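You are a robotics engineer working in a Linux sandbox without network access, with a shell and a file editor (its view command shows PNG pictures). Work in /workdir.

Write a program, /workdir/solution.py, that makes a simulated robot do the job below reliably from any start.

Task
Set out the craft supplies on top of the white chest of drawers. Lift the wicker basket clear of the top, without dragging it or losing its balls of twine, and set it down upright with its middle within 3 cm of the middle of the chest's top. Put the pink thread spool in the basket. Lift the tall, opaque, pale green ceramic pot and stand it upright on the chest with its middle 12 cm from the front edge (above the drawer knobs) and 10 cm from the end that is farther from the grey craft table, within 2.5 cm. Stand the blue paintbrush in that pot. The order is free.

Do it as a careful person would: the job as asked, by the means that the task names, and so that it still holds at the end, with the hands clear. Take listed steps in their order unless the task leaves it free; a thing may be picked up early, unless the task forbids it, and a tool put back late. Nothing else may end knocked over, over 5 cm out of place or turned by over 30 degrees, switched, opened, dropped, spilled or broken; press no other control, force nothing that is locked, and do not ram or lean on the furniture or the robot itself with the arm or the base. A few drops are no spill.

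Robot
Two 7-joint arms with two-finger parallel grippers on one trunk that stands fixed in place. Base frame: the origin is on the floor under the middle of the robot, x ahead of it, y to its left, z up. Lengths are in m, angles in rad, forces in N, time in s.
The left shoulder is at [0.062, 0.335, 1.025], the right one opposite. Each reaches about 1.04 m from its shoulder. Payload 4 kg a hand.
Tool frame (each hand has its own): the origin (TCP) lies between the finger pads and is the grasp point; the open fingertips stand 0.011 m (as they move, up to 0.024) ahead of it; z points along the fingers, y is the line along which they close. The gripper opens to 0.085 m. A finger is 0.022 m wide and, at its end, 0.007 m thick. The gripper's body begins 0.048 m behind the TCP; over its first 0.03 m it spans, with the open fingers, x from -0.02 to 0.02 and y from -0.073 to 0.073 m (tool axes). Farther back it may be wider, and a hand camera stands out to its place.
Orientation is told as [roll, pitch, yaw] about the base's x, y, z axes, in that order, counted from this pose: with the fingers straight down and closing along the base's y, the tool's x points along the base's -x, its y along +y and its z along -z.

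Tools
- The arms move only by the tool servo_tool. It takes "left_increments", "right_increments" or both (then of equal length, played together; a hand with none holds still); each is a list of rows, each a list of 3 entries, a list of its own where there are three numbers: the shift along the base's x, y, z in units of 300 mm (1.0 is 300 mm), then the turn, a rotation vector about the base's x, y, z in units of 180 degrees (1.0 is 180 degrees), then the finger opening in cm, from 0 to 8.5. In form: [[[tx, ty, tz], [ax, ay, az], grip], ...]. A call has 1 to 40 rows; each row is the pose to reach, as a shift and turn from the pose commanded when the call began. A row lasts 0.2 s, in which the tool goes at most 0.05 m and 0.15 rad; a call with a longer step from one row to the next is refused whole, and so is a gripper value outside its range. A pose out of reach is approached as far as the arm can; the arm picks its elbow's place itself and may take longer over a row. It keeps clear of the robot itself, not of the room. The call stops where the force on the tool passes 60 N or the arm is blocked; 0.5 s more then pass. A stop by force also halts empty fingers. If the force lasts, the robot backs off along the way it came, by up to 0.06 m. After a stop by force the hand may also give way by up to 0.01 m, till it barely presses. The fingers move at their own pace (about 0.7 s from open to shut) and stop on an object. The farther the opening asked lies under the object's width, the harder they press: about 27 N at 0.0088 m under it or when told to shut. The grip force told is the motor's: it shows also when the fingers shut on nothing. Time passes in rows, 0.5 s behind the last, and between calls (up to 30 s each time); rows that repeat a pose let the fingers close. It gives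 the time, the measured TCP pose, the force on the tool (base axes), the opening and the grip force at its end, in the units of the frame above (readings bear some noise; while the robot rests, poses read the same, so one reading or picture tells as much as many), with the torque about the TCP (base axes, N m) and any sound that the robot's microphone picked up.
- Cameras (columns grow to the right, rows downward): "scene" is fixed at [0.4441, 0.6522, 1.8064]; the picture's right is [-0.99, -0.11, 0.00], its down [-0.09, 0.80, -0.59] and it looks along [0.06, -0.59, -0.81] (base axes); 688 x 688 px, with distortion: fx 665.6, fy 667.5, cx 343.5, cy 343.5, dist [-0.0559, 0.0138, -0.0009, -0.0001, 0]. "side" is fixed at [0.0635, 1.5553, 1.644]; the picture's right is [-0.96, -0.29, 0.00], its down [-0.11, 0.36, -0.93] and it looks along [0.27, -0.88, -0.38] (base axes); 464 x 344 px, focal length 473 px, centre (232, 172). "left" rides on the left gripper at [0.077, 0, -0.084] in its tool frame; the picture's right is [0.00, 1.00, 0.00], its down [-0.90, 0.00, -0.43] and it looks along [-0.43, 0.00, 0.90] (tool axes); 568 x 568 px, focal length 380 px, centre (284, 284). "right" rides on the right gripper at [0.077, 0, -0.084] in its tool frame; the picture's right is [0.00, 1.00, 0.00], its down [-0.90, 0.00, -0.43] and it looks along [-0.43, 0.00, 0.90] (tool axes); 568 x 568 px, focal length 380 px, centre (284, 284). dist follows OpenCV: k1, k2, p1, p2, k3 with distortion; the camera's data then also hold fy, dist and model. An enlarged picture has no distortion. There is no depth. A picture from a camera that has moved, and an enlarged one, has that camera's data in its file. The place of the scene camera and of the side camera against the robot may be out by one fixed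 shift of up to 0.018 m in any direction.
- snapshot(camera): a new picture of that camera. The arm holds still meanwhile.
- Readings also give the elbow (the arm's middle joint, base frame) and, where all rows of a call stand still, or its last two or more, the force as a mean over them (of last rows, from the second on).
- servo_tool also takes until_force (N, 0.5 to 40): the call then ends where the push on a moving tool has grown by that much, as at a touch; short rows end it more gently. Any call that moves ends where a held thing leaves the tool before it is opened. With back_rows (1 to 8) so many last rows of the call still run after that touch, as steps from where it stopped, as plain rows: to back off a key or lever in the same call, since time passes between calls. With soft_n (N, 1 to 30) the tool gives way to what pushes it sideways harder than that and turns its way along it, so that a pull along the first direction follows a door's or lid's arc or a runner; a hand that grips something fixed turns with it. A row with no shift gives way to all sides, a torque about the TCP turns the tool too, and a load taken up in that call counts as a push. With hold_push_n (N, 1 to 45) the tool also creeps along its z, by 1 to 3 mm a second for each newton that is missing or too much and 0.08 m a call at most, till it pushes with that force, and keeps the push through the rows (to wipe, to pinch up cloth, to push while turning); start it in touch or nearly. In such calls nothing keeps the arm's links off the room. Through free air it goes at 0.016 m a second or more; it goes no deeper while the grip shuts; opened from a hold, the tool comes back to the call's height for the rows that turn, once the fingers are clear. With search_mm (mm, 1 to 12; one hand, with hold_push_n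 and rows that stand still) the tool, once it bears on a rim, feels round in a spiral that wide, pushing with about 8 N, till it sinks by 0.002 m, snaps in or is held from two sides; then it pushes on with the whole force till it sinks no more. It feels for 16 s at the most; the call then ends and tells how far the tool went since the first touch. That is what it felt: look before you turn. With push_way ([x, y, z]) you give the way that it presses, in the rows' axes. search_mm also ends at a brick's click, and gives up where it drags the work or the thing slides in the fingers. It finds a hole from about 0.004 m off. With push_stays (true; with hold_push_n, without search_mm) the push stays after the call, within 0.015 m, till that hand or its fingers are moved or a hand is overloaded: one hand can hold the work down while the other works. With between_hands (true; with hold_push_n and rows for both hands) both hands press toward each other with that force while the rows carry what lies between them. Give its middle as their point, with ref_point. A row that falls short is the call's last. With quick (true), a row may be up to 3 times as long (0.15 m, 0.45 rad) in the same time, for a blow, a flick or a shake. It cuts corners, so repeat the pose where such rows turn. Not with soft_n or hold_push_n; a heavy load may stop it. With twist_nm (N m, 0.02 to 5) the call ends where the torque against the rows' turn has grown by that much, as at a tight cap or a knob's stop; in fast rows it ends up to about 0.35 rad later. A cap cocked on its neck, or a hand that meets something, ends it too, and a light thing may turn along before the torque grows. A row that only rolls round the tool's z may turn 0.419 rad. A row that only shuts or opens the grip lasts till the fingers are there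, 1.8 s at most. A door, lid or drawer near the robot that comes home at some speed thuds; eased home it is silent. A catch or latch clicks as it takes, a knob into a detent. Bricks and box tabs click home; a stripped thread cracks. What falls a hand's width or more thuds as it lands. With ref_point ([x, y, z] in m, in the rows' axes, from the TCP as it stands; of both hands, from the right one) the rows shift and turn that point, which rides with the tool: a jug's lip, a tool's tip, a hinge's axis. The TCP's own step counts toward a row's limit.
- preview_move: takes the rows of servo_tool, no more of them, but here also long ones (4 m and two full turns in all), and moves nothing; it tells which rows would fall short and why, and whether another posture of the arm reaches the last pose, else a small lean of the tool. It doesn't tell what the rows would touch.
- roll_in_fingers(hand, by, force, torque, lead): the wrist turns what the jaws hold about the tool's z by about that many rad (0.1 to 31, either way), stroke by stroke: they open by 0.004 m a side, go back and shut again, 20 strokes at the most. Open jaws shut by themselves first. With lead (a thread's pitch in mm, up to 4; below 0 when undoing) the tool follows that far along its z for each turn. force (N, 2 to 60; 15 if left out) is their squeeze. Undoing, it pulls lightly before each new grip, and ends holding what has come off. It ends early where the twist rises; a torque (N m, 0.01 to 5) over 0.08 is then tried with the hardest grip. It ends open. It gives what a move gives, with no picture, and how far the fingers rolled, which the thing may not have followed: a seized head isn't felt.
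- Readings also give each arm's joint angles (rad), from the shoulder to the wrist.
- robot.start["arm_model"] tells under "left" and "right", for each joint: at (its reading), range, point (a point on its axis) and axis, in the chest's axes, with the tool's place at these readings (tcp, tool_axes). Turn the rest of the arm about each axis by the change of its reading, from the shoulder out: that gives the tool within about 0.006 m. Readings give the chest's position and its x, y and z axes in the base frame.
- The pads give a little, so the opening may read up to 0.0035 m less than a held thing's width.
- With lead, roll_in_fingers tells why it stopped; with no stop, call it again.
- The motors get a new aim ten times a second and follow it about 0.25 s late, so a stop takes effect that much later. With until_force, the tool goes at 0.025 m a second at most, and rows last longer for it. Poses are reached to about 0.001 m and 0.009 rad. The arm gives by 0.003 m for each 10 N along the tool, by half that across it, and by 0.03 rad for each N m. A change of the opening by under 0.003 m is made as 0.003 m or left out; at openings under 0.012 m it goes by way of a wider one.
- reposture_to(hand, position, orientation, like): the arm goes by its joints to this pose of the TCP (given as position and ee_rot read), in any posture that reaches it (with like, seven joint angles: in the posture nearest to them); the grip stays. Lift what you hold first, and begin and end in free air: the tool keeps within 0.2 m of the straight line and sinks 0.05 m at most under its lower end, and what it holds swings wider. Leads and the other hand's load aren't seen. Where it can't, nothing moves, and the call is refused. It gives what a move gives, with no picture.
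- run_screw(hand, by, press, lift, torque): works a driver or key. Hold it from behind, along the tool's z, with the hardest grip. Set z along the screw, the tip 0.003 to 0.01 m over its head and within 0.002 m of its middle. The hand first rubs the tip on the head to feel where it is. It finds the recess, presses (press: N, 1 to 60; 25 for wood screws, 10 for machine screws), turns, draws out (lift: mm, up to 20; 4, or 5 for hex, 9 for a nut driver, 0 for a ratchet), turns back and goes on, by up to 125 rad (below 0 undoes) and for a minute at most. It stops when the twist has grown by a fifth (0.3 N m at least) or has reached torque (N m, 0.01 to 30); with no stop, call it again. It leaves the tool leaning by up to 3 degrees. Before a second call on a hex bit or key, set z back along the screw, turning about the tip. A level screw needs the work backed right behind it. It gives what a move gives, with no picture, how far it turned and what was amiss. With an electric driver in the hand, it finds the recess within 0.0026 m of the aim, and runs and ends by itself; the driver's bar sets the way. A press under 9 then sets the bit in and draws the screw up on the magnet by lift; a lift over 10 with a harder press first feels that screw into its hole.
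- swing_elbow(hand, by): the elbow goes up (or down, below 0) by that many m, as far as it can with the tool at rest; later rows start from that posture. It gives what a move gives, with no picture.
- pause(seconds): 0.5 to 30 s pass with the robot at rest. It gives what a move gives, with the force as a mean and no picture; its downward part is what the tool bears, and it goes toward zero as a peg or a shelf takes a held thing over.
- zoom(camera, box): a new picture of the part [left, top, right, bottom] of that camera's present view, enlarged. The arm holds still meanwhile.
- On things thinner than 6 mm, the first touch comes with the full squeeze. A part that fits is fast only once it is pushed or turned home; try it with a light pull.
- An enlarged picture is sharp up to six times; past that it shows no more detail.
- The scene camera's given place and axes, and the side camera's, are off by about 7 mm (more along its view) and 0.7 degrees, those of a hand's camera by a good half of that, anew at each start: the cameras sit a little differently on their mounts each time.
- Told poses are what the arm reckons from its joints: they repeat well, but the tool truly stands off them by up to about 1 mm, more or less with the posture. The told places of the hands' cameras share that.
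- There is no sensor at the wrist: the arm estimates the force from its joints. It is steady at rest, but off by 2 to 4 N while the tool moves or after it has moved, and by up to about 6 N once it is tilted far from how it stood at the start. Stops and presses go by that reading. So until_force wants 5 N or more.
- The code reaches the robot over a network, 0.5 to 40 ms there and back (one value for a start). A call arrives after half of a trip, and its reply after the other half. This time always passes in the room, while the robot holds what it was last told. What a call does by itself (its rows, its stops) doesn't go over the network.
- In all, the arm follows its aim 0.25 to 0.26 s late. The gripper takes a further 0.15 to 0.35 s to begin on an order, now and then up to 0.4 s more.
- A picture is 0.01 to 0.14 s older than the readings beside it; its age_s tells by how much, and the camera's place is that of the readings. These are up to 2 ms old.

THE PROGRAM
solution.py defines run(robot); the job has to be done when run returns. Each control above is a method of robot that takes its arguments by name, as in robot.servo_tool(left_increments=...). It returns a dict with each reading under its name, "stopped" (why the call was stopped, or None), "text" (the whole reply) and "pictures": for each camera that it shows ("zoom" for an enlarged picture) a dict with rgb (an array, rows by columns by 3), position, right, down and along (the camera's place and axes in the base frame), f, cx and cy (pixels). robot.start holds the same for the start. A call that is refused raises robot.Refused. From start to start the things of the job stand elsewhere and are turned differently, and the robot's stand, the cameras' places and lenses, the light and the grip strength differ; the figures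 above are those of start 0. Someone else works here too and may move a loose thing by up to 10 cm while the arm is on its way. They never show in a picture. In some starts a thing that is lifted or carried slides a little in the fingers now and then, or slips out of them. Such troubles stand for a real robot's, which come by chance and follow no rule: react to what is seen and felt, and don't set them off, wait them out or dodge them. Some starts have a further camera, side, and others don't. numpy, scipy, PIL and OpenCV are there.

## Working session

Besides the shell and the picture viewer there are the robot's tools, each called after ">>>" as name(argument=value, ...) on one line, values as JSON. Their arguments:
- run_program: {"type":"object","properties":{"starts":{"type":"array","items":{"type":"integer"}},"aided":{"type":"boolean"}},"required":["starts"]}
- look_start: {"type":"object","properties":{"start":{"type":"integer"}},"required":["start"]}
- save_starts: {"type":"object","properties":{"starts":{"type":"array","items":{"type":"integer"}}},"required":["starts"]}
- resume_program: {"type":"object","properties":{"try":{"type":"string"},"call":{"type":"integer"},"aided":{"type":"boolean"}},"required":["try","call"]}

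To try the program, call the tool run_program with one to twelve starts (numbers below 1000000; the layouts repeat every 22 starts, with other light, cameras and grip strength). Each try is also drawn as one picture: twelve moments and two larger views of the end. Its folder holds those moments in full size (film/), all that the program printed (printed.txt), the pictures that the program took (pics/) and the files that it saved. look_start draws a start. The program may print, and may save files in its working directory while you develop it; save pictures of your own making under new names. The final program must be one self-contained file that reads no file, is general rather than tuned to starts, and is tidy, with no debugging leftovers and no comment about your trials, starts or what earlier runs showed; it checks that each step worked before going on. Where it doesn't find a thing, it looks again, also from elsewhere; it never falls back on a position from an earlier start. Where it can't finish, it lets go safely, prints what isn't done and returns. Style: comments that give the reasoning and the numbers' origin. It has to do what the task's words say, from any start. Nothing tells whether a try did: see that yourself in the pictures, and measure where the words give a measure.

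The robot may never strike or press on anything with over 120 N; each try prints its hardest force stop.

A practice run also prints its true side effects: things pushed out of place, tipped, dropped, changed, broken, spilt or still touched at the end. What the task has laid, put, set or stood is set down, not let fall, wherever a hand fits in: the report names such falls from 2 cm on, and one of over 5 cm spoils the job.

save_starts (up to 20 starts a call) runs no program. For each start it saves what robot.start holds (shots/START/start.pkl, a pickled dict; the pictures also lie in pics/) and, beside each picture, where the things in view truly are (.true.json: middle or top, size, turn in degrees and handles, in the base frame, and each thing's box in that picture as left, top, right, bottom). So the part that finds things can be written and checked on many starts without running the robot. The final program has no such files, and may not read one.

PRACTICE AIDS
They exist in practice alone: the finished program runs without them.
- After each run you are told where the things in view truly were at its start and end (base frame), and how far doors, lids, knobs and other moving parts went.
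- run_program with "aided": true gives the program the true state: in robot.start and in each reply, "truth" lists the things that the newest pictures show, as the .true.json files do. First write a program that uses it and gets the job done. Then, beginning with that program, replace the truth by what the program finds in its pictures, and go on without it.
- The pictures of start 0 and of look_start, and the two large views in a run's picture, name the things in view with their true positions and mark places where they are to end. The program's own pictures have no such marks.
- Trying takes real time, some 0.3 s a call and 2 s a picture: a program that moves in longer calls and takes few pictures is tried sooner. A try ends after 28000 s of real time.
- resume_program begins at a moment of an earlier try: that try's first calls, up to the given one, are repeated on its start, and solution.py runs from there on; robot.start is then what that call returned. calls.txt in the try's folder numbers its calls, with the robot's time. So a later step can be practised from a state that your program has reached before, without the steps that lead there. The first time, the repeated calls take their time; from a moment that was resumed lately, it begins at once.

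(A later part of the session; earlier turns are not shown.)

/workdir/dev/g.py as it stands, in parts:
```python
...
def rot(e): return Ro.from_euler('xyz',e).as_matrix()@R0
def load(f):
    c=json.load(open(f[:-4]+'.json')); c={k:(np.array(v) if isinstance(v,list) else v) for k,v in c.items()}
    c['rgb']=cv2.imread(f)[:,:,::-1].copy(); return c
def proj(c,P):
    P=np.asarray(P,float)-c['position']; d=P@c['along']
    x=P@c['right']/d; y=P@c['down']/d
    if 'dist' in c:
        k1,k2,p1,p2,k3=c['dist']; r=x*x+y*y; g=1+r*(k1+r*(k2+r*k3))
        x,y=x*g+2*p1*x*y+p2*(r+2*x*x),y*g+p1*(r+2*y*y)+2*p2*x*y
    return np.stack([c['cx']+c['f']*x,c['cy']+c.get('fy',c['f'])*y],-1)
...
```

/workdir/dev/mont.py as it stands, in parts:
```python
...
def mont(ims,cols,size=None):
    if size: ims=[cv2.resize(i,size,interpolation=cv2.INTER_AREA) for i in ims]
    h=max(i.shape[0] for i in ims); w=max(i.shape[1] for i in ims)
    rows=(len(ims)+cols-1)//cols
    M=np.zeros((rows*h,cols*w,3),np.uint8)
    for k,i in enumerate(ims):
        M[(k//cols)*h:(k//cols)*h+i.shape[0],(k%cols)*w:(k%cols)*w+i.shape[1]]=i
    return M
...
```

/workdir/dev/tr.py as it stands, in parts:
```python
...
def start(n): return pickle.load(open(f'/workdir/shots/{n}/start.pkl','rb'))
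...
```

```bash
cd /workdir; d=$(ls -d runs/*_start1 | tail -1); ls $d; grep -v '^right_\|^chest' $d/printed.txt | cut -c1-260
```

```text
calls.txt
film
film.png
log.pkl
pics
printed.txt
solution.py
left 13 3.2 [0.3801, 0.2998, 1.1992] [0.173, 0.031, 0.089, 1.335, -0.005, 1.777, 1.489] [0.0751, 0.3332, 1.445] [0.5, -1.1, -0.3] None []
left 7 1.9 [0.3898, 0.3248, 1.2] [0.141, 0.052, 0.143, 1.312, -0.01, 1.782, 0.784] [0.0828, 0.3322, 1.445] [-0.3, -0.8, -1.0] None []
left 7 2.1 [0.4003, 0.3503, 1.2001] [0.12, 0.077, 0.204, 1.286, -0.012, 1.782, 0.079] [0.0941, 0.3311, 1.4442] [0.0, -1.1, -0.4] None []
right 13 3.5 [0.3866, -0.1472, 1.1933] [-0.272, 0.691, -1.874, 1.189, 0.754, 2.049, 3.061] [0.31, -0.414, 1.353] [-0.9, 1.0, 1.7] None ['right hand out of reach, approached as far as the arm can: row 11 (row 11: joint 6, 7 at its end (1 is at the shoulder); sh
right 9 0.7 [0.3866, -0.1468, 1.1922] [-0.276, 0.693, -1.88, 1.196, 0.757, 2.044, 3.072] [0.3099, -0.4152, 1.3531] [-0.9, 0.6, 1.8] None ['right hand out of reach, approached as far as the arm can: row 1 (row 1: joint 6, 7 at its end (1 is at the shoulder); sh
right 17 0.8 [0.3857, -0.1468, 1.1923] [-0.271, 0.703, -1.897, 1.199, 0.768, 2.054, 3.065] [0.3141, -0.4151, 1.35] [-0.4, 0.3, 0.7] None ['right hand out of reach, approached as far as the arm can: row 1 (row 1: joint 6, 7 at its end (1 is at the shoulder); sh
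right 9 0.7 [0.3865, -0.1462, 1.1912] [-0.276, 0.702, -1.901, 1.208, 0.771, 2.044, 3.063] [0.313, -0.416, 1.35] [-0.2, -0.4, 0.5] None ['right hand out of reach, approached as far as the arm can: row 1 (row 1: joint 6, 7 at its end (1 is at the shoulder); shor
right 17 0.8 [0.3865, -0.146, 1.1903] [-0.276, 0.705, -1.904, 1.213, 0.773, 2.044, 3.068] [0.3139, -0.416, 1.3491] [0.0, 0.5, 0.0] None ['right hand out of reach, approached as far as the arm can: row 1 (row 1: joint 6, 7 at its end (1 is at the shoulder); sho
right 8 0.7 [0.3864, -0.1462, 1.1895] [-0.276, 0.712, -1.915, 1.216, 0.78, 2.047, 3.068] [0.316, -0.4171, 1.347] [0.4, 0.7, -0.1] None ['right hand out of reach, approached as far as the arm can: row 1 (row 1: joint 6, 7 at its end (1 is at the shoulder); shor
right 15 0.7 [0.3877, -0.1472, 1.1883] [-0.272, 0.723, -1.927, 1.218, 0.792, 2.053, 3.061] [0.32, -0.4169, 1.344] [0.4, 1.4, 0.0] None ['right hand out of reach, approached as far as the arm can: row 1 (row 1: joint 6, 7 at its end (1 is at the shoulder); shor
right 4 0.8 [0.39, -0.1493, 1.1855] [-0.286, 0.728, -1.936, 1.236, 0.799, 2.042, 3.07] [0.3201, -0.4209, 1.343] [-0.6, 2.0, 0.2] None ['right hand out of reach, approached as far as the arm can: row 1 (row 1: joint 6, 7 at its end (1 is at the shoulder); short
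right 7 0.7 [0.3928, -0.1515, 1.1831] [-0.286, 0.745, -1.953, 1.239, 0.817, 2.053, 3.063] [0.3261, -0.4231, 1.3381] [-0.8, 1.2, 0.6] None ['right hand out of reach, approached as far as the arm can: row 1 (row 1: joint 6, 7 at its end (1 is at the shoulder); s
right 8 0.8 [0.3928, -0.1521, 1.1819] [-0.291, 0.749, -1.958, 1.246, 0.817, 2.047, 3.067] [0.326, -0.4249, 1.337] [0.1, 1.0, 1.5] None ['right hand out of reach, approached as far as the arm can: row 1 (row 1: joint 6, 7 at its end (1 is at the shoulder); shor
right 15 0.7 [0.3928, -0.1519, 1.1809] [-0.293, 0.75, -1.958, 1.25, 0.817, 2.044, 3.065] [0.326, -0.4249, 1.337] [0.0, 0.7, 1.0] None ['right hand out of reach, approached as far as the arm can: row 1 (row 1: joint 6, 7 at its end (1 is at the shoulder); short
right 4 0.7 [0.3932, -0.1531, 1.1803] [-0.3, 0.752, -1.965, 1.258, 0.82, 2.04, 3.068] [0.3261, -0.427, 1.3361] [-0.5, 1.0, 0.0] None ['right hand out of reach, approached as far as the arm can: row 1 (row 1: joint 6, 7 at its end (1 is at the shoulder); short 
right 5 0.8 [0.3934, -0.153, 1.179] [-0.297, 0.761, -1.976, 1.262, 0.829, 2.046, 3.06] [0.3289, -0.4271, 1.334] [-0.6, 0.4, -0.2] None ['right hand out of reach, approached as far as the arm can: row 1 (row 1: joint 6, 7 at its end (1 is at the shoulder); shor
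right 7 0.7 [0.3937, -0.1534, 1.1789] [-0.291, 0.757, -1.97, 1.26, 0.833, 2.049, 3.061] [0.3289, -0.4251, 1.334] [-0.7, -0.3, 0.1] None ['right hand out of reach, approached as far as the arm can: row 1 (row 1: joint 6, 7 at its end (1 is at the shoulder); sho
right 13 0.8 [0.3938, -0.1536, 1.1773] [-0.293, 0.757, -1.97, 1.269, 0.836, 2.047, 3.063] [0.3291, -0.426, 1.334] [-0.5, -0.4, 1.0] None ['right hand out of reach, approached as far as the arm can: row 1 (row 1: joint 6, 7 at its end (1 is at the shoulder); sh
right 13 0.7 [0.3942, -0.1547, 1.1762] [-0.297, 0.759, -1.972, 1.274, 0.836, 2.046, 3.063] [0.3289, -0.4269, 1.3341] [-0.6, -0.7, 1.4] None ['right hand out of reach, approached as far as the arm can: row 1 (row 1: joint 6, 7 at its end (1 is at the shoulder);
right 6 0.7 [0.3942, -0.1545, 1.1752] [-0.29, 0.759, -1.969, 1.276, 0.84, 2.049, 3.07] [0.33, -0.425, 1.3341] [-1.1, -1.2, 1.2] None ['right hand out of reach, approached as far as the arm can: row 1 (row 1: joint 6, 7 at its end (1 is at the shoulder); short 
right 8 0.8 [0.3948, -0.1536, 1.1741] [-0.286, 0.77, -1.984, 1.285, 0.855, 2.051, 3.054] [0.3331, -0.4252, 1.3311] [-1.2, -2.0, 1.0] None ['right hand out of reach, approached as far as the arm can: row 1 (row 1: joint 6, 7 at its end (1 is at the shoulder); s
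right 16 0.7 [0.3947, -0.1535, 1.1733] [-0.286, 0.771, -1.988, 1.288, 0.857, 2.049, 3.061] [0.333, -0.4249, 1.3299] [-0.6, -1.5, 0.4] None ['right hand out of reach, approached as far as the arm can: row 1 (row 1: joint 6, 7 at its end (1 is at the shoulder); 
right 6 0.8 [0.3954, -0.1523, 1.1723] [-0.288, 0.773, -1.991, 1.297, 0.862, 2.042, 3.065] [0.3342, -0.4259, 1.3301] [-0.8, -1.1, 1.0] None ['right hand out of reach, approached as far as the arm can: row 1 (row 1: joint 6, 7 at its end (1 is at the shoulder); 
right 8 0.7 [0.3969, -0.1508, 1.1714] [-0.281, 0.775, -1.986, 1.293, 0.866, 2.04, 3.067] [0.335, -0.424, 1.3292] [-0.9, -0.8, 1.5] None ['right hand out of reach, approached as far as the arm can: row 1 (row 1: joint 6, 7 at its end (1 is at the shoulder); sho
right 16 0.7 [0.3978, -0.1491, 1.1697] [-0.267, 0.785, -1.998, 1.302, 0.887, 2.049, 3.058] [0.3389, -0.421, 1.327] [-0.6, -1.1, 1.9] None ['right hand out of reach, approached as far as the arm can: row 1 (row 1: joint 6, 7 at its end (1 is at the shoulder); s
right 5 0.8 [0.3985, -0.1489, 1.1682] [-0.267, 0.789, -1.998, 1.306, 0.888, 2.047, 3.065] [0.3401, -0.4222, 1.3259] [-1.5, -1.6, 2.8] None ['right hand out of reach, approached as far as the arm can: row 1 (row 1: joint 6, 7 at its end (1 is at the shoulder); 
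right 8 0.7 [0.3994, -0.1487, 1.1671] [-0.267, 0.791, -1.997, 1.306, 0.892, 2.046, 3.065] [0.341, -0.4221, 1.325] [-1.6, -0.7, 2.8] None ['right hand out of reach, approached as far as the arm can: row 1 (row 1: joint 6, 7 at its end (1 is at the shoulder); sh
right 15 0.7 [0.3992, -0.1484, 1.1665] [-0.271, 0.789, -2.0, 1.316, 0.897, 2.04, 3.067] [0.3398, -0.422, 1.3259] [-0.8, -0.5, 2.4] None ['right hand out of reach, approached as far as the arm can: row 1 (row 1: joint 6, 7 at its end (1 is at the shoulder); sho
right 5 0.8 [0.3988, -0.1496, 1.1655] [-0.267, 0.799, -2.016, 1.323, 0.906, 2.051, 3.061] [0.343, -0.423, 1.322] [-1.0, 0.1, 2.3] None ['right hand out of reach, approached as far as the arm can: row 1 (row 1: joint 6, 7 at its end (1 is at the shoulder); shor
right 8 0.7 [0.3979, -0.1499, 1.1655] [-0.269, 0.799, -2.018, 1.326, 0.904, 2.049, 3.06] [0.343, -0.423, 1.322] [-1.0, 0.0, 3.0] None ['right hand out of reach, approached as far as the arm can: row 1 (row 1: joint 6, 7 at its end (1 is at the shoulder); short
right 15 0.8 [0.3967, -0.1501, 1.1655] [-0.276, 0.798, -2.028, 1.339, 0.906, 2.044, 3.063] [0.342, -0.4249, 1.3229] [-1.4, -0.7, 1.9] None ['right hand out of reach, approached as far as the arm can: row 1 (row 1: joint 6, 7 at its end (1 is at the shoulder); 
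left 2 1.0 [0.4501, 0.3337, 1.1668] [0.152, 0.012, 0.169, 1.485, -0.002, 1.417, 0.012] [0.067, 0.334, 1.4461] [-1.4, -0.6, -0.3] None []
left 2 1.1 [0.4993, 0.3163, 1.1334] [0.176, -0.031, 0.129, 1.714, 0.031, 0.993, -0.054] [0.0489, 0.337, 1.445] [0.4, -0.7, -2.4] None []
left 2 1.0 [0.5506, 0.3004, 1.1] [0.19, -0.005, 0.094, 1.927, 0.124, 0.531, -0.182] [0.0592, 0.3359, 1.4461] [-0.9, 0.8, -1.5] None []
left 4 1.3 [0.5769, 0.1507, 1.0748] [0.387, 0.155, -0.03, 1.838, 0.325, 0.485, -0.457] [0.122, 0.311, 1.441] [0.9, 0.7, -1.0] None []
left 4 2.1 [0.6029, 0.0003, 1.0502] [0.55, 0.375, -0.084, 1.623, 0.379, 0.485, -0.508] [0.1942, 0.2541, 1.4171] [-0.9, -0.2, -1.3] None []
left 4 1.5 [0.6285, -0.15, 1.0253] [0.648, 0.644, -0.169, 1.258, 0.377, 0.579, -0.401] [0.264, 0.1819, 1.3618] [-0.6, -0.9, -0.8] None []
left 4 1.2 [0.6444, -0.2397, 1.0102] [0.693, 0.841, -0.239, 0.944, 0.36, 0.688, -0.279] [0.304, 0.1351, 1.307] [-1.5, 0.4, -0.5] None ['left hand out of reach, approached as far as the arm can: row 3 (row 3: the arm would meet the other arm; short by 0.023 m a
left 4 2.1 [0.6208, -0.1066, 1.0322] [0.635, 0.559, -0.124, 1.386, 0.374, 0.536, -0.438] [0.2421, 0.2018, 1.3819] [0.2, -0.7, -0.8] None []
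left 4 1.5 [0.5972, 0.0294, 1.0546] [0.543, 0.326, -0.047, 1.681, 0.358, 0.471, -0.496] [0.1779, 0.2651, 1.4232] [-0.4, -1.4, -0.5] None []
left 4 1.5 [0.5737, 0.1649, 1.0776] [0.382, 0.134, 0.0, 1.852, 0.281, 0.487, -0.41] [0.114, 0.3137, 1.442] [-0.6, -0.4, -1.2] None []
left 4 1.4 [0.5502, 0.2997, 1.1] [0.204, -0.01, 0.108, 1.937, 0.12, 0.517, -0.176] [0.057, 0.336, 1.446] [-0.6, -0.5, -1.4] None []
left 3 1.2 [0.6537, 0.347, 1.0993] [0.058, 0.218, 0.127, 1.696, -0.131, 0.506, 0.148] [0.152, 0.3301, 1.4351] [-2.3, 0.1, -0.8] None []
left 3 1.9 [0.7568, 0.3933, 1.1007] [-0.082, 0.45, 0.079, 1.368, -0.232, 0.585, 0.286] [0.2429, 0.35, 1.4029] [-1.0, 0.3, -1.9] None []
left 3 1.4 [0.8599, 0.4402, 1.0997] [-0.159, 0.717, 0.066, 0.932, -0.264, 0.728, 0.311] [0.332, 0.3792, 1.3419] [-0.9, 1.1, -1.1] None []
left 3 1.9 [0.8074, 0.354, 1.0993] [0.024, 0.552, 0.129, 1.23, -0.195, 0.581, 0.171] [0.2809, 0.33, 1.383] [-0.3, -0.1, 0.5] None []
left 3 1.3 [0.7532, 0.2664, 1.1005] [0.3, 0.435, 0.26, 1.428, -0.063, 0.508, -0.066] [0.232, 0.282, 1.406] [-0.8, -0.3, -0.7] None []
left 3 1.3 [0.7001, 0.1804, 1.0993] [0.637, 0.372, 0.429, 1.548, 0.113, 0.494, -0.372] [0.1881, 0.242, 1.4159] [0.3, 0.7, -1.0] None []
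time: 58.7
left_position: [0.4498, 0.3, 1.1994]
left_ee_rot: [-0.002, 0.353, 3.141]
left_wrist_force: [0.8, -0.4, -1.4]
left_moment: [-0.04, -0.08, 0.08]
left_gripper_width: 0.0851
left_grasp_force: 0.1
left_joint angles: [0.869, -0.106, 0.67, 1.508, 0.136, 1.37, -0.194]
left_elbow: [0.0391, 0.365, 1.444]
time: 61.1
left_position: [0.45, 0.3004, 1.1994]
left_ee_rot: [-0.003, 0.353, 3.14]
left_wrist_force: [-0.7, -0.5, -1.2]
left_moment: [0.07, -0.14, -0.03]
left_gripper_width: 0.0851
left_grasp_force: 0.1
left_joint angles: [1.761, -0.394, 1.091, 1.513, 0.562, 1.515, -0.6]
left_elbow: [0.098, 0.4821, 1.416]
```

```bash
cd /workdir; cat > dev/kin_test.py <<'E'
import pickle,numpy as np,sys,glob
from scipy.spatial.transform import Rotation as Ro
np.set_printoptions(precision=3,suppress=True,linewidth=200)
M,log=pickle.load(open(sys.argv[1],'rb'))
def skew(a): return np.array([[0,-a[2],a[1]],[a[2],0,-a[0]],[-a[1],a[0],0]])
def fk(m,q):
    R=np.eye(3); t=np.array([0,0,1.0246]); P=[];A=[]
    for p,a,d in zip(np.array(m['point']),np.array(m['axis']),np.array(q)-m['at']):
        P.append(R@p+t); A.append(R@a)
        K=skew(a); Q=np.eye(3)+np.sin(d)*K+(1-np.cos(d))*K@K
        t=t+R@(p-Q@p); R=R@Q
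    return np.array(P),np.array(A),R@m['tcp']+t,R@np.array(m['tool_axes']).T
def follow(m,q,p,R,W):
    for i in range(4):
        P,A,t,Rt=fk(m,q)
        e=np.r_[p-t,Ro.from_matrix(R@Rt.T).as_rotvec()]
        J=np.vstack([np.cross(A,t-P).T,A.T])
        q=q+W*(J.T@np.linalg.solve((J*W)@J.T+1e-5*np.eye(6),e))
    return q
for h,q0,q1,p0,Ra,d,w,n,dt in log:
    if abs(q1[6])>3: continue
    m=M[h]; P,A,t,Rt=fk(m,q0); q=np.array(q0)
    for i in range(1,n+1): q=follow(m,q,t+d*i/n,Ro.from_rotvec(w*i/n).as_matrix()@Rt,np.ones(7))
    print(h,(t-p0)*1000,np.array(q1)-q,(fk(m,q1)[0][3]-fk(m,q)[0][3]))
E
python3 dev/kin_test.py runs/004_start1/log.pkl
```

```text
left [ 0.005 -0.161  0.034] [-0.012  0.001 -0.009  0.001 -0.004 -0.     0.005] [ 0.  0. -0.]
left [-0.072 -0.061  0.414] [-0.007  0.002 -0.005 -0.002 -0.002  0.004 -0.002] [ 0.001  0.    -0.   ]
left [-0.097  0.14  -0.07 ] [-0.006  0.002 -0.008 -0.002  0.003  0.    -0.004] [ 0.001  0.    -0.   ]
left [ 0.182 -0.188 -0.426] [-0.005  0.002 -0.002 -0.005  0.     0.006 -0.002] [ 0.001 -0.    -0.   ]
left [0.097 0.619 0.235] [-0.003 -0.003 -0.005  0.005  0.    -0.005  0.003] [-0.001  0.    -0.   ]
left [0.277 0.118 0.015] [-0.002  0.004 -0.    -0.005 -0.001  0.007  0.001] [ 0.002 -0.     0.   ]
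left [ 0.016  0.533 -0.716] [ 0.007 -0.001  0.002  0.003  0.017 -0.002 -0.017] [-0. -0.  0.]
left [-0.35  -0.05  -0.457] [-0.001 -0.002  0.005  0.002 -0.017 -0.007  0.01 ] [-0.     0.001  0.   ]
left [ 0.152  0.627 -0.383] [ 0.006  0.     0.006 -0.005 -0.006  0.005  0.01 ] [-0.001 -0.001 -0.   ]
left [ 0.354 -0.21   0.419] [-0.05  -0.176  0.052  0.331  0.006 -0.151 -0.113] [-0.022  0.042  0.059]
left [-0.228 -0.215 -0.66 ] [ 0.012  0.003  0.014 -0.006 -0.002  0.005  0.004] [-0.001 -0.003 -0.001]
left [ 0.513  0.975 -0.615] [-0.    -0.003  0.004  0.005 -0.01  -0.008  0.002] [-0.001  0.001  0.   ]
left [ 0.15   0.875 -0.422] [ 0.002  0.001  0.003 -0.004 -0.008  0.007  0.01 ] [ 0. -0. -0.]
left [-0.104  0.691 -0.583] [ 0.008 -0.001  0.008  0.004 -0.005 -0.008  0.006] [-0.  0. -0.]
left [-0.051  0.228 -0.546] [-0.016  0.002 -0.024 -0.002  0.026  0.    -0.023] [ 0.001  0.001 -0.   ]
left [-0.313 -0.809 -0.713] [-0.006 -0.001 -0.007 -0.006  0.011  0.007 -0.007] [-0.001  0.001  0.   ]
left [-0.39   0.451  0.531] [ 0.001 -0.001 -0.003  0.009  0.005 -0.011 -0.008] [-0. -0.  0.]
left [-0.185 -0.338 -0.732] [-0.008  0.002 -0.007 -0.004  0.001  0.     0.001] [ 0.001  0.002 -0.   ]
left [0.196 0.91  0.045] [ 0.    -0.001 -0.004 -0.001  0.008  0.004 -0.006] [-0.  0.  0.]
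left [-0.098  0.231 -0.59 ] [-0.004 -0.001 -0.005  0.005  0.004 -0.006 -0.003] [-0.     0.001  0.   ]
```

```bash
cd /workdir; python3 - <<'E'
import sys; sys.path.insert(0,'dev')
from g import *; from tr import *; from mont import mont
ims=[]
for n,h in [(0,'right'),(1,'left'),(10,'left')]:
    s=start(n); c=s['pictures'][h]; R=rot(s[h+'_ee_rot']); p=np.array(s[h+'_position'])
    im=(255*(c['rgb'][:,:,::-1]/255.)**0.6).astype(np.uint8)
    S=3
    im=cv2.resize(im[320:520],None,fx=S,fy=S,interpolation=cv2.INTER_CUBIC)
    for sg in (-1,1):
        P=np.array([[0.011,.0425,.011],[-.011,.0425,.011],[-.011,.0425,-.026],[.011,.0425,-.026],[.011,.0425,.011],[.011,.049,.011],[.011,.049,-.026],[.011,.0425,-.026]])*[1,sg,1]
        uv=(proj(c,p+P@R.T)-[0,320]+.5)*S-.5
        cv2.polylines(im,[uv.round().astype(np.int32)],False,(0,255,0),1)
    ims.append(im)
cv2.imwrite('dev/a.jpg',mont(ims,1))
E
```

```text
(no output)
```

View /workdir/dev/a.jpg

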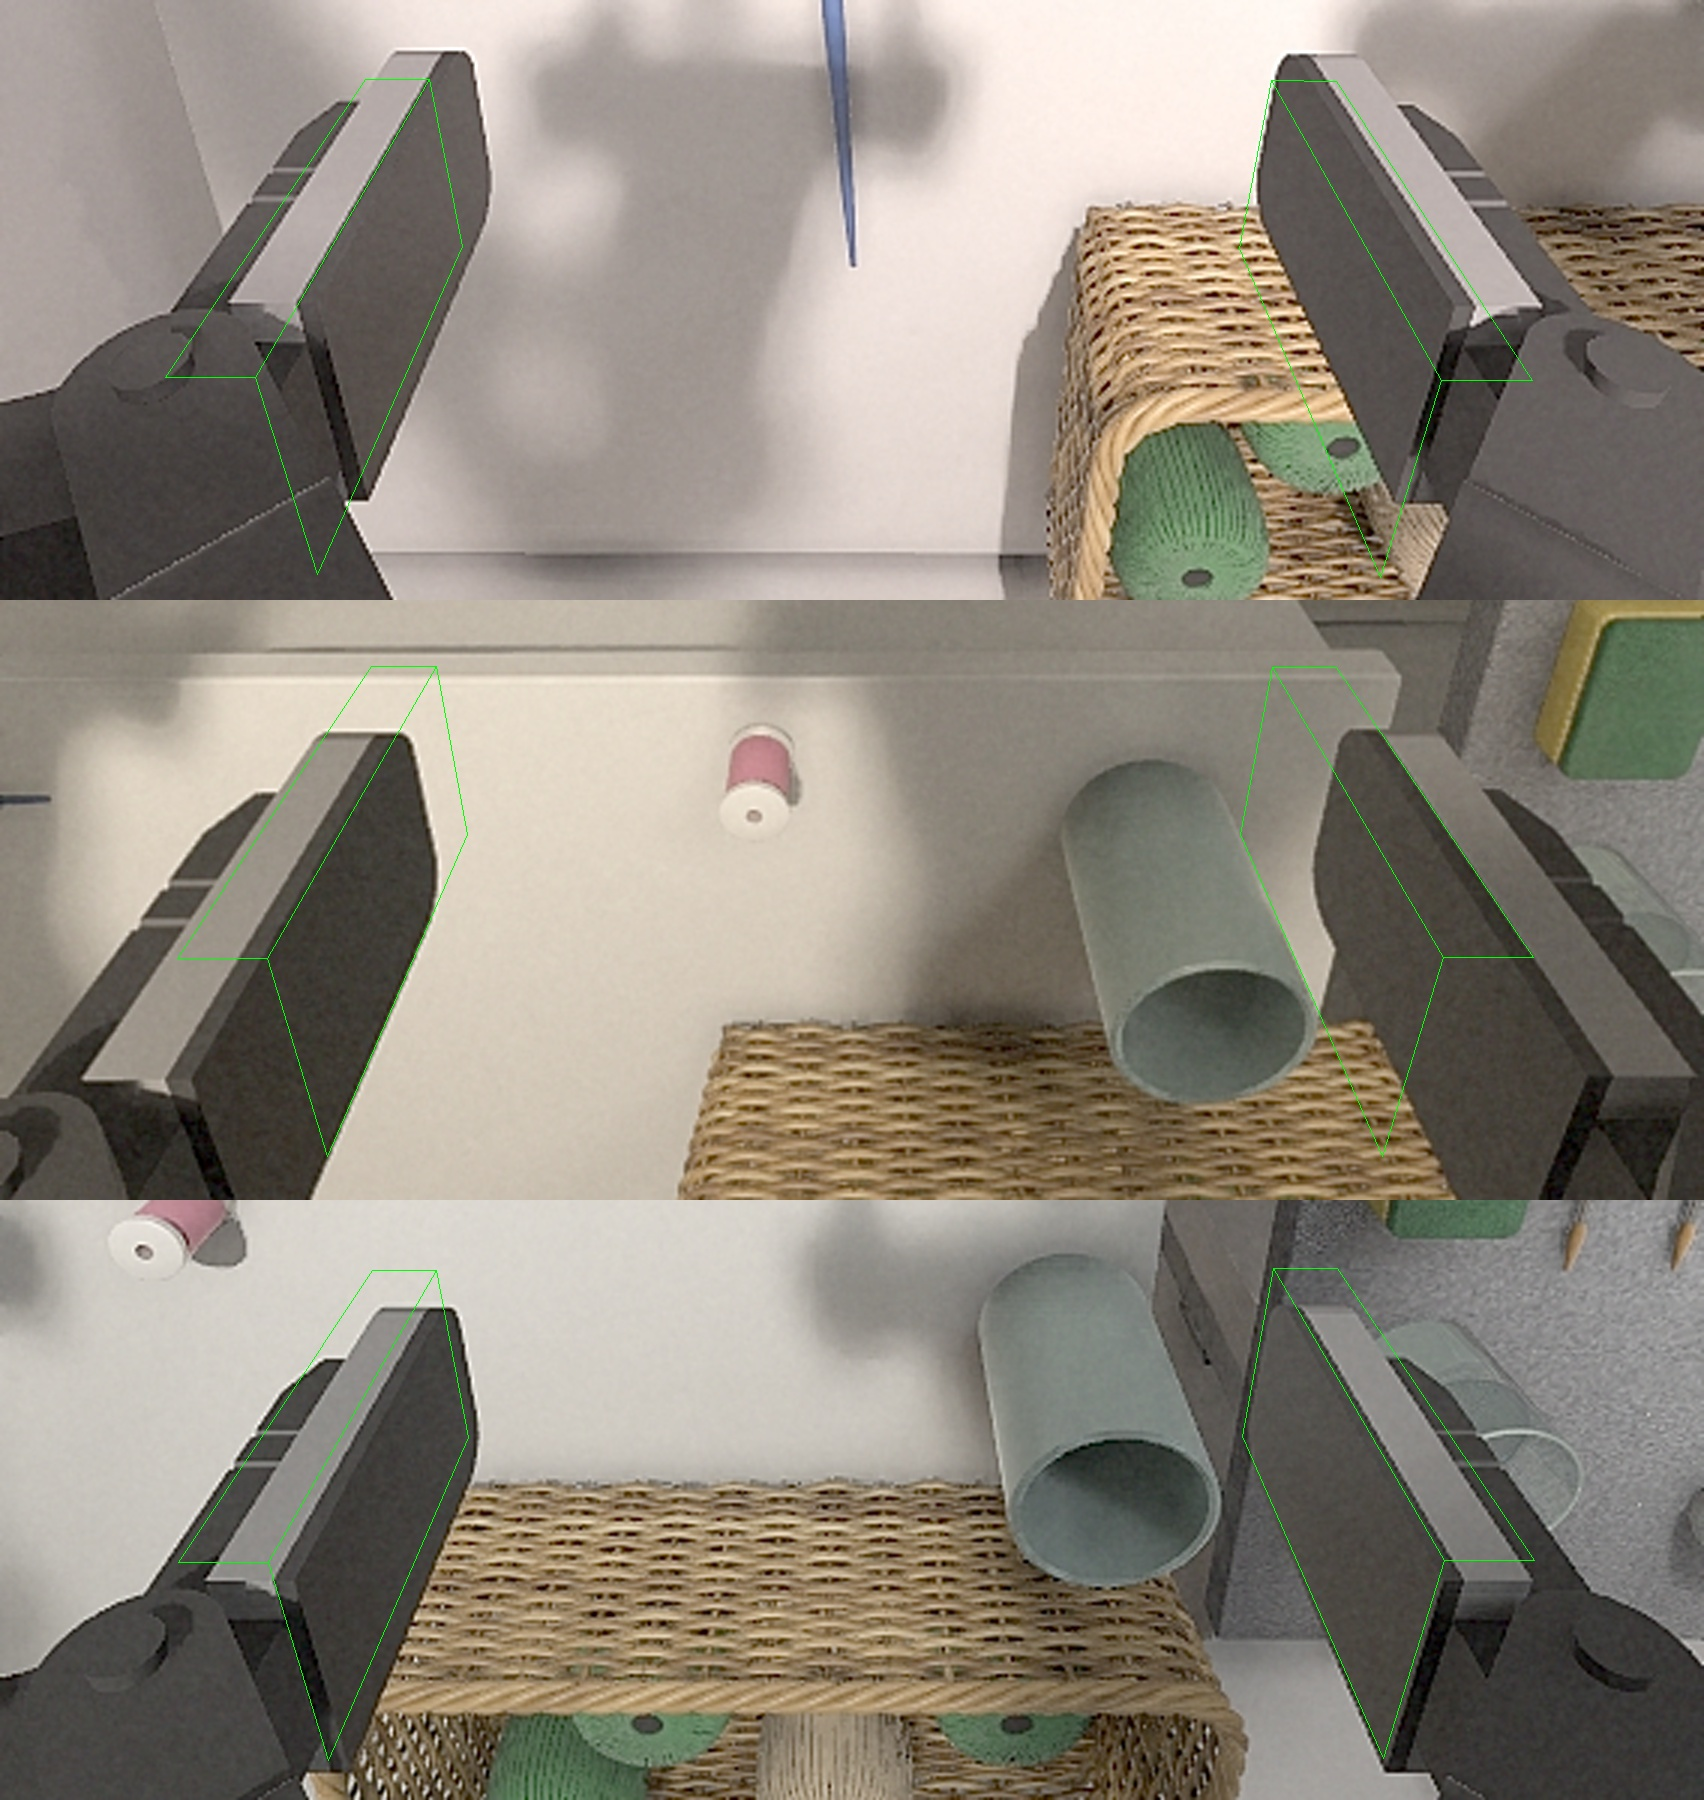

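```bash
mkdir -p /workdir/src; cd /workdir; cat > src/00_head.py <<'E'
import itertools

import cv2
import numpy as np
from scipy.optimize import least_squares
from scipy.spatial.transform import Rotation

HANDS = ("left", "right")
UP = np.array([0.0, 0.0, 1.0])
DOWN_POSE = np.diag([-1.0, 1.0, -1.0])   # tool axes at roll = pitch = yaw = 0
OPEN = 0.085


def turn(vector):
    """Rotation matrix of a rotation vector."""
    return cv2.Rodrigues(np.asarray(vector, float))[0]


def turn_between(start, end):
    """Rotation vector (base axes) that takes one set of axes to another."""
    return Rotation.from_matrix(end @ start.T).as_rotvec()


def heading(angle):
    return np.array([np.cos(angle), np.sin(angle), 0.0])


def tool_axes(azimuth, tilt):
    """Fingers pointing `tilt` from straight down toward `azimuth`, closing level, camera on top."""
    z = np.sin(tilt) * heading(azimuth) - np.cos(tilt) * UP
    x = np.cos(tilt) * heading(azimuth) + np.sin(tilt) * UP
    return np.stack([x, np.cross(z, x), z], axis=1)


def split_axes(axes):
    """Tool axes as (lean x, lean y, spin): a spin about the vertical, then the shortest lean."""
    pivot = np.cross(-UP, axes[:, 2])
    size = np.linalg.norm(pivot)
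    lean = pivot * np.arctan2(size, -axes[2, 2]) / max(size, 1e-9)
    x = turn(-lean) @ axes[:, 0]
    return np.array([lean[0], lean[1], np.arctan2(x[1], x[0])])


def join_axes(parts):
    return turn([parts[0], parts[1], 0.0]) @ tool_axes(parts[2], 0.0)


def line(start, end, laps=0, step=0.03, step_turn=0.11):
    """Poses along a straight line; `laps` adds whole turns to the shortest spin."""
    a, b = split_axes(start[1]), split_axes(end[1])
    b[2] = a[2] + (b[2] - a[2] + np.pi) % (2 * np.pi) - np.pi + 2 * np.pi * laps
    swing = np.linalg.norm(b[:2] - a[:2]) + abs(b[2] - a[2])
    count = int(max(np.linalg.norm(end[0] - start[0]) / step, swing / step_turn)) + 1
    return [(start[0] + (end[0] - start[0]) * k / count, join_axes(a + (b - a) * k / count))
            for k in range(1, count + 1)]


class Arm:
    def __init__(self, model, origin, axes):
        self.at = np.array(model["at"])
        self.range = np.array(model["range"])
        self.points = origin + np.array(model["point"]) @ axes
        self.axes = np.array(model["axis"]) @ axes
        self.axes /= np.linalg.norm(self.axes, axis=1, keepdims=True)
        self.tcp = origin + np.array(model["tcp"]) @ axes
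        self.tool = (np.array(model["tool_axes"]) @ axes).T
        self.shoulder = self.points[1]

    def forward(self, joints):
        rot, shift = np.eye(3), np.zeros(3)
        points, axes = np.empty((7, 3)), np.empty((7, 3))
        for k, change in enumerate(joints - self.at):
            points[k], axes[k] = rot @ self.points[k] + shift, rot @ self.axes[k]
            rot = rot @ turn(self.axes[k] * change)
            shift = points[k] - rot @ self.points[k]
        return points, axes, rot @ self.tcp + shift, rot @ self.tool

    def follow(self, joints, pose):
        for _ in range(8):
            points, axes, tcp, tool = self.forward(joints)
            miss = np.r_[pose[0] - tcp, cv2.Rodrigues(pose[1] @ tool.T)[0].ravel()]
            if np.abs(miss).max() < 1e-3:
                return joints, points
            jacobian = np.vstack([np.cross(axes, tcp - points).T, axes.T])
            joints = joints + jacobian.T @ np.linalg.solve(jacobian @ jacobian.T + 1e-4 * np.eye(6), miss)
        return None, None
E
cat > src/probe1.py <<'E'

import pickle
def run(robot):
    st={'r':robot.start}
    T={t['name']:t for t in robot.start['truth']}
    arms={h:Arm(robot.start['arm_model'][h],np.array(robot.start['chest position']),np.array(robot.start['chest axes'])) for h in HANDS}
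    saved=[]
    def pose(h):
        r=st['r']; return np.array(r[h+'_position']),Rotation.from_euler('xyz',r[h+'_ee_rot']).as_matrix()@DOWN_POSE
    def ok(h,path):
        q=np.array(st['r'][h+'_joint angles'])
        for p in path:
            q,P=arms[h].follow(q,p)
            if q is None or (q<arms[h].range[:,0]+0.03).any() or (q>arms[h].range[:,1]-0.03).any() or P[3,1]<-0.43: return False
        return True
    def go(h,p,R):
        for laps in (0,1,-1):
            path=line(pose(h),(np.array(p,float),R),laps)
            if ok(h,path): break
        else:
            print('no way',h,p); return False
        while path:
            p0,Ra=pose(h)
            rows=[[((a-p0)/0.3).tolist(),(turn_between(Ra,b)/np.pi).tolist(),8.5] for a,b in path[:20]]; path=path[20:]
            r=st['r']=robot.servo_tool(**{h+'_increments':rows})
        print(h,r[h+'_position'],r[h+'_joint angles'],r[h+'_elbow'],r['stopped'],[l[:150] for l in r['text'].split('\n') if 'reach' in l])
        return True
    def snap(h,tag):
        r=robot.snapshot(camera=h); saved.append((tag,h,r['pictures'][h],pose(h)))
    for h in HANDS: saved.append(('start',h,robot.start['pictures'][h],pose(h)))
    cx=T['chest of drawers top']['top'][0]
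    D=np.radians
    def cam(h,c,az,tilt):
        R=tool_axes(D(az),D(tilt)); return go(h,np.array(c)-R@[0.077,0,-0.084],R)
    cam('left',[cx-0.185,0.22,1.40],0,22); cam('right',[cx-0.185,-0.2,1.40],0,22)
    snap('left','survey'); snap('right','survey')
    cam('right',[0.42,-0.3,1.35],0,15)
    for name,tilt,back in (('thread spool',20,0.16),('brush pot',40,0.14)):
        R=tool_axes(0,D(tilt)); c=np.array(T[name]['centre']); c[2]=T[name]['foot_top_z'][1]
        go('left',c-R[:,2]*back,R); snap('left',name)
    b=np.array(T['wicker basket']['centre'])
    cam('left',[b[0]-0.06,b[1],1.3],0,40); snap('left','basket')
    R=tool_axes(0,D(40)); go('left',b+[0.03,0.175,0.06]-R[:,2]*0.1,R); snap('left','rim')
    cam('left',[cx-0.185,0.3,1.40],0,22)
    c=np.array(T['art brush']['centre'])
    R=tool_axes(0,D(10)); go('right',c-R[:,2]*0.2,R); snap('right','brush')
    R=tool_axes(0,D(40)); go('right',b+[-0.04,-0.175,0.06]-R[:,2]*0.1,R); snap('right','rim')
    pickle.dump((T,saved),open('views.pkl','wb'))
E
cat src/00_head.py src/probe1.py > solution.py
```

```text
(no output)
```

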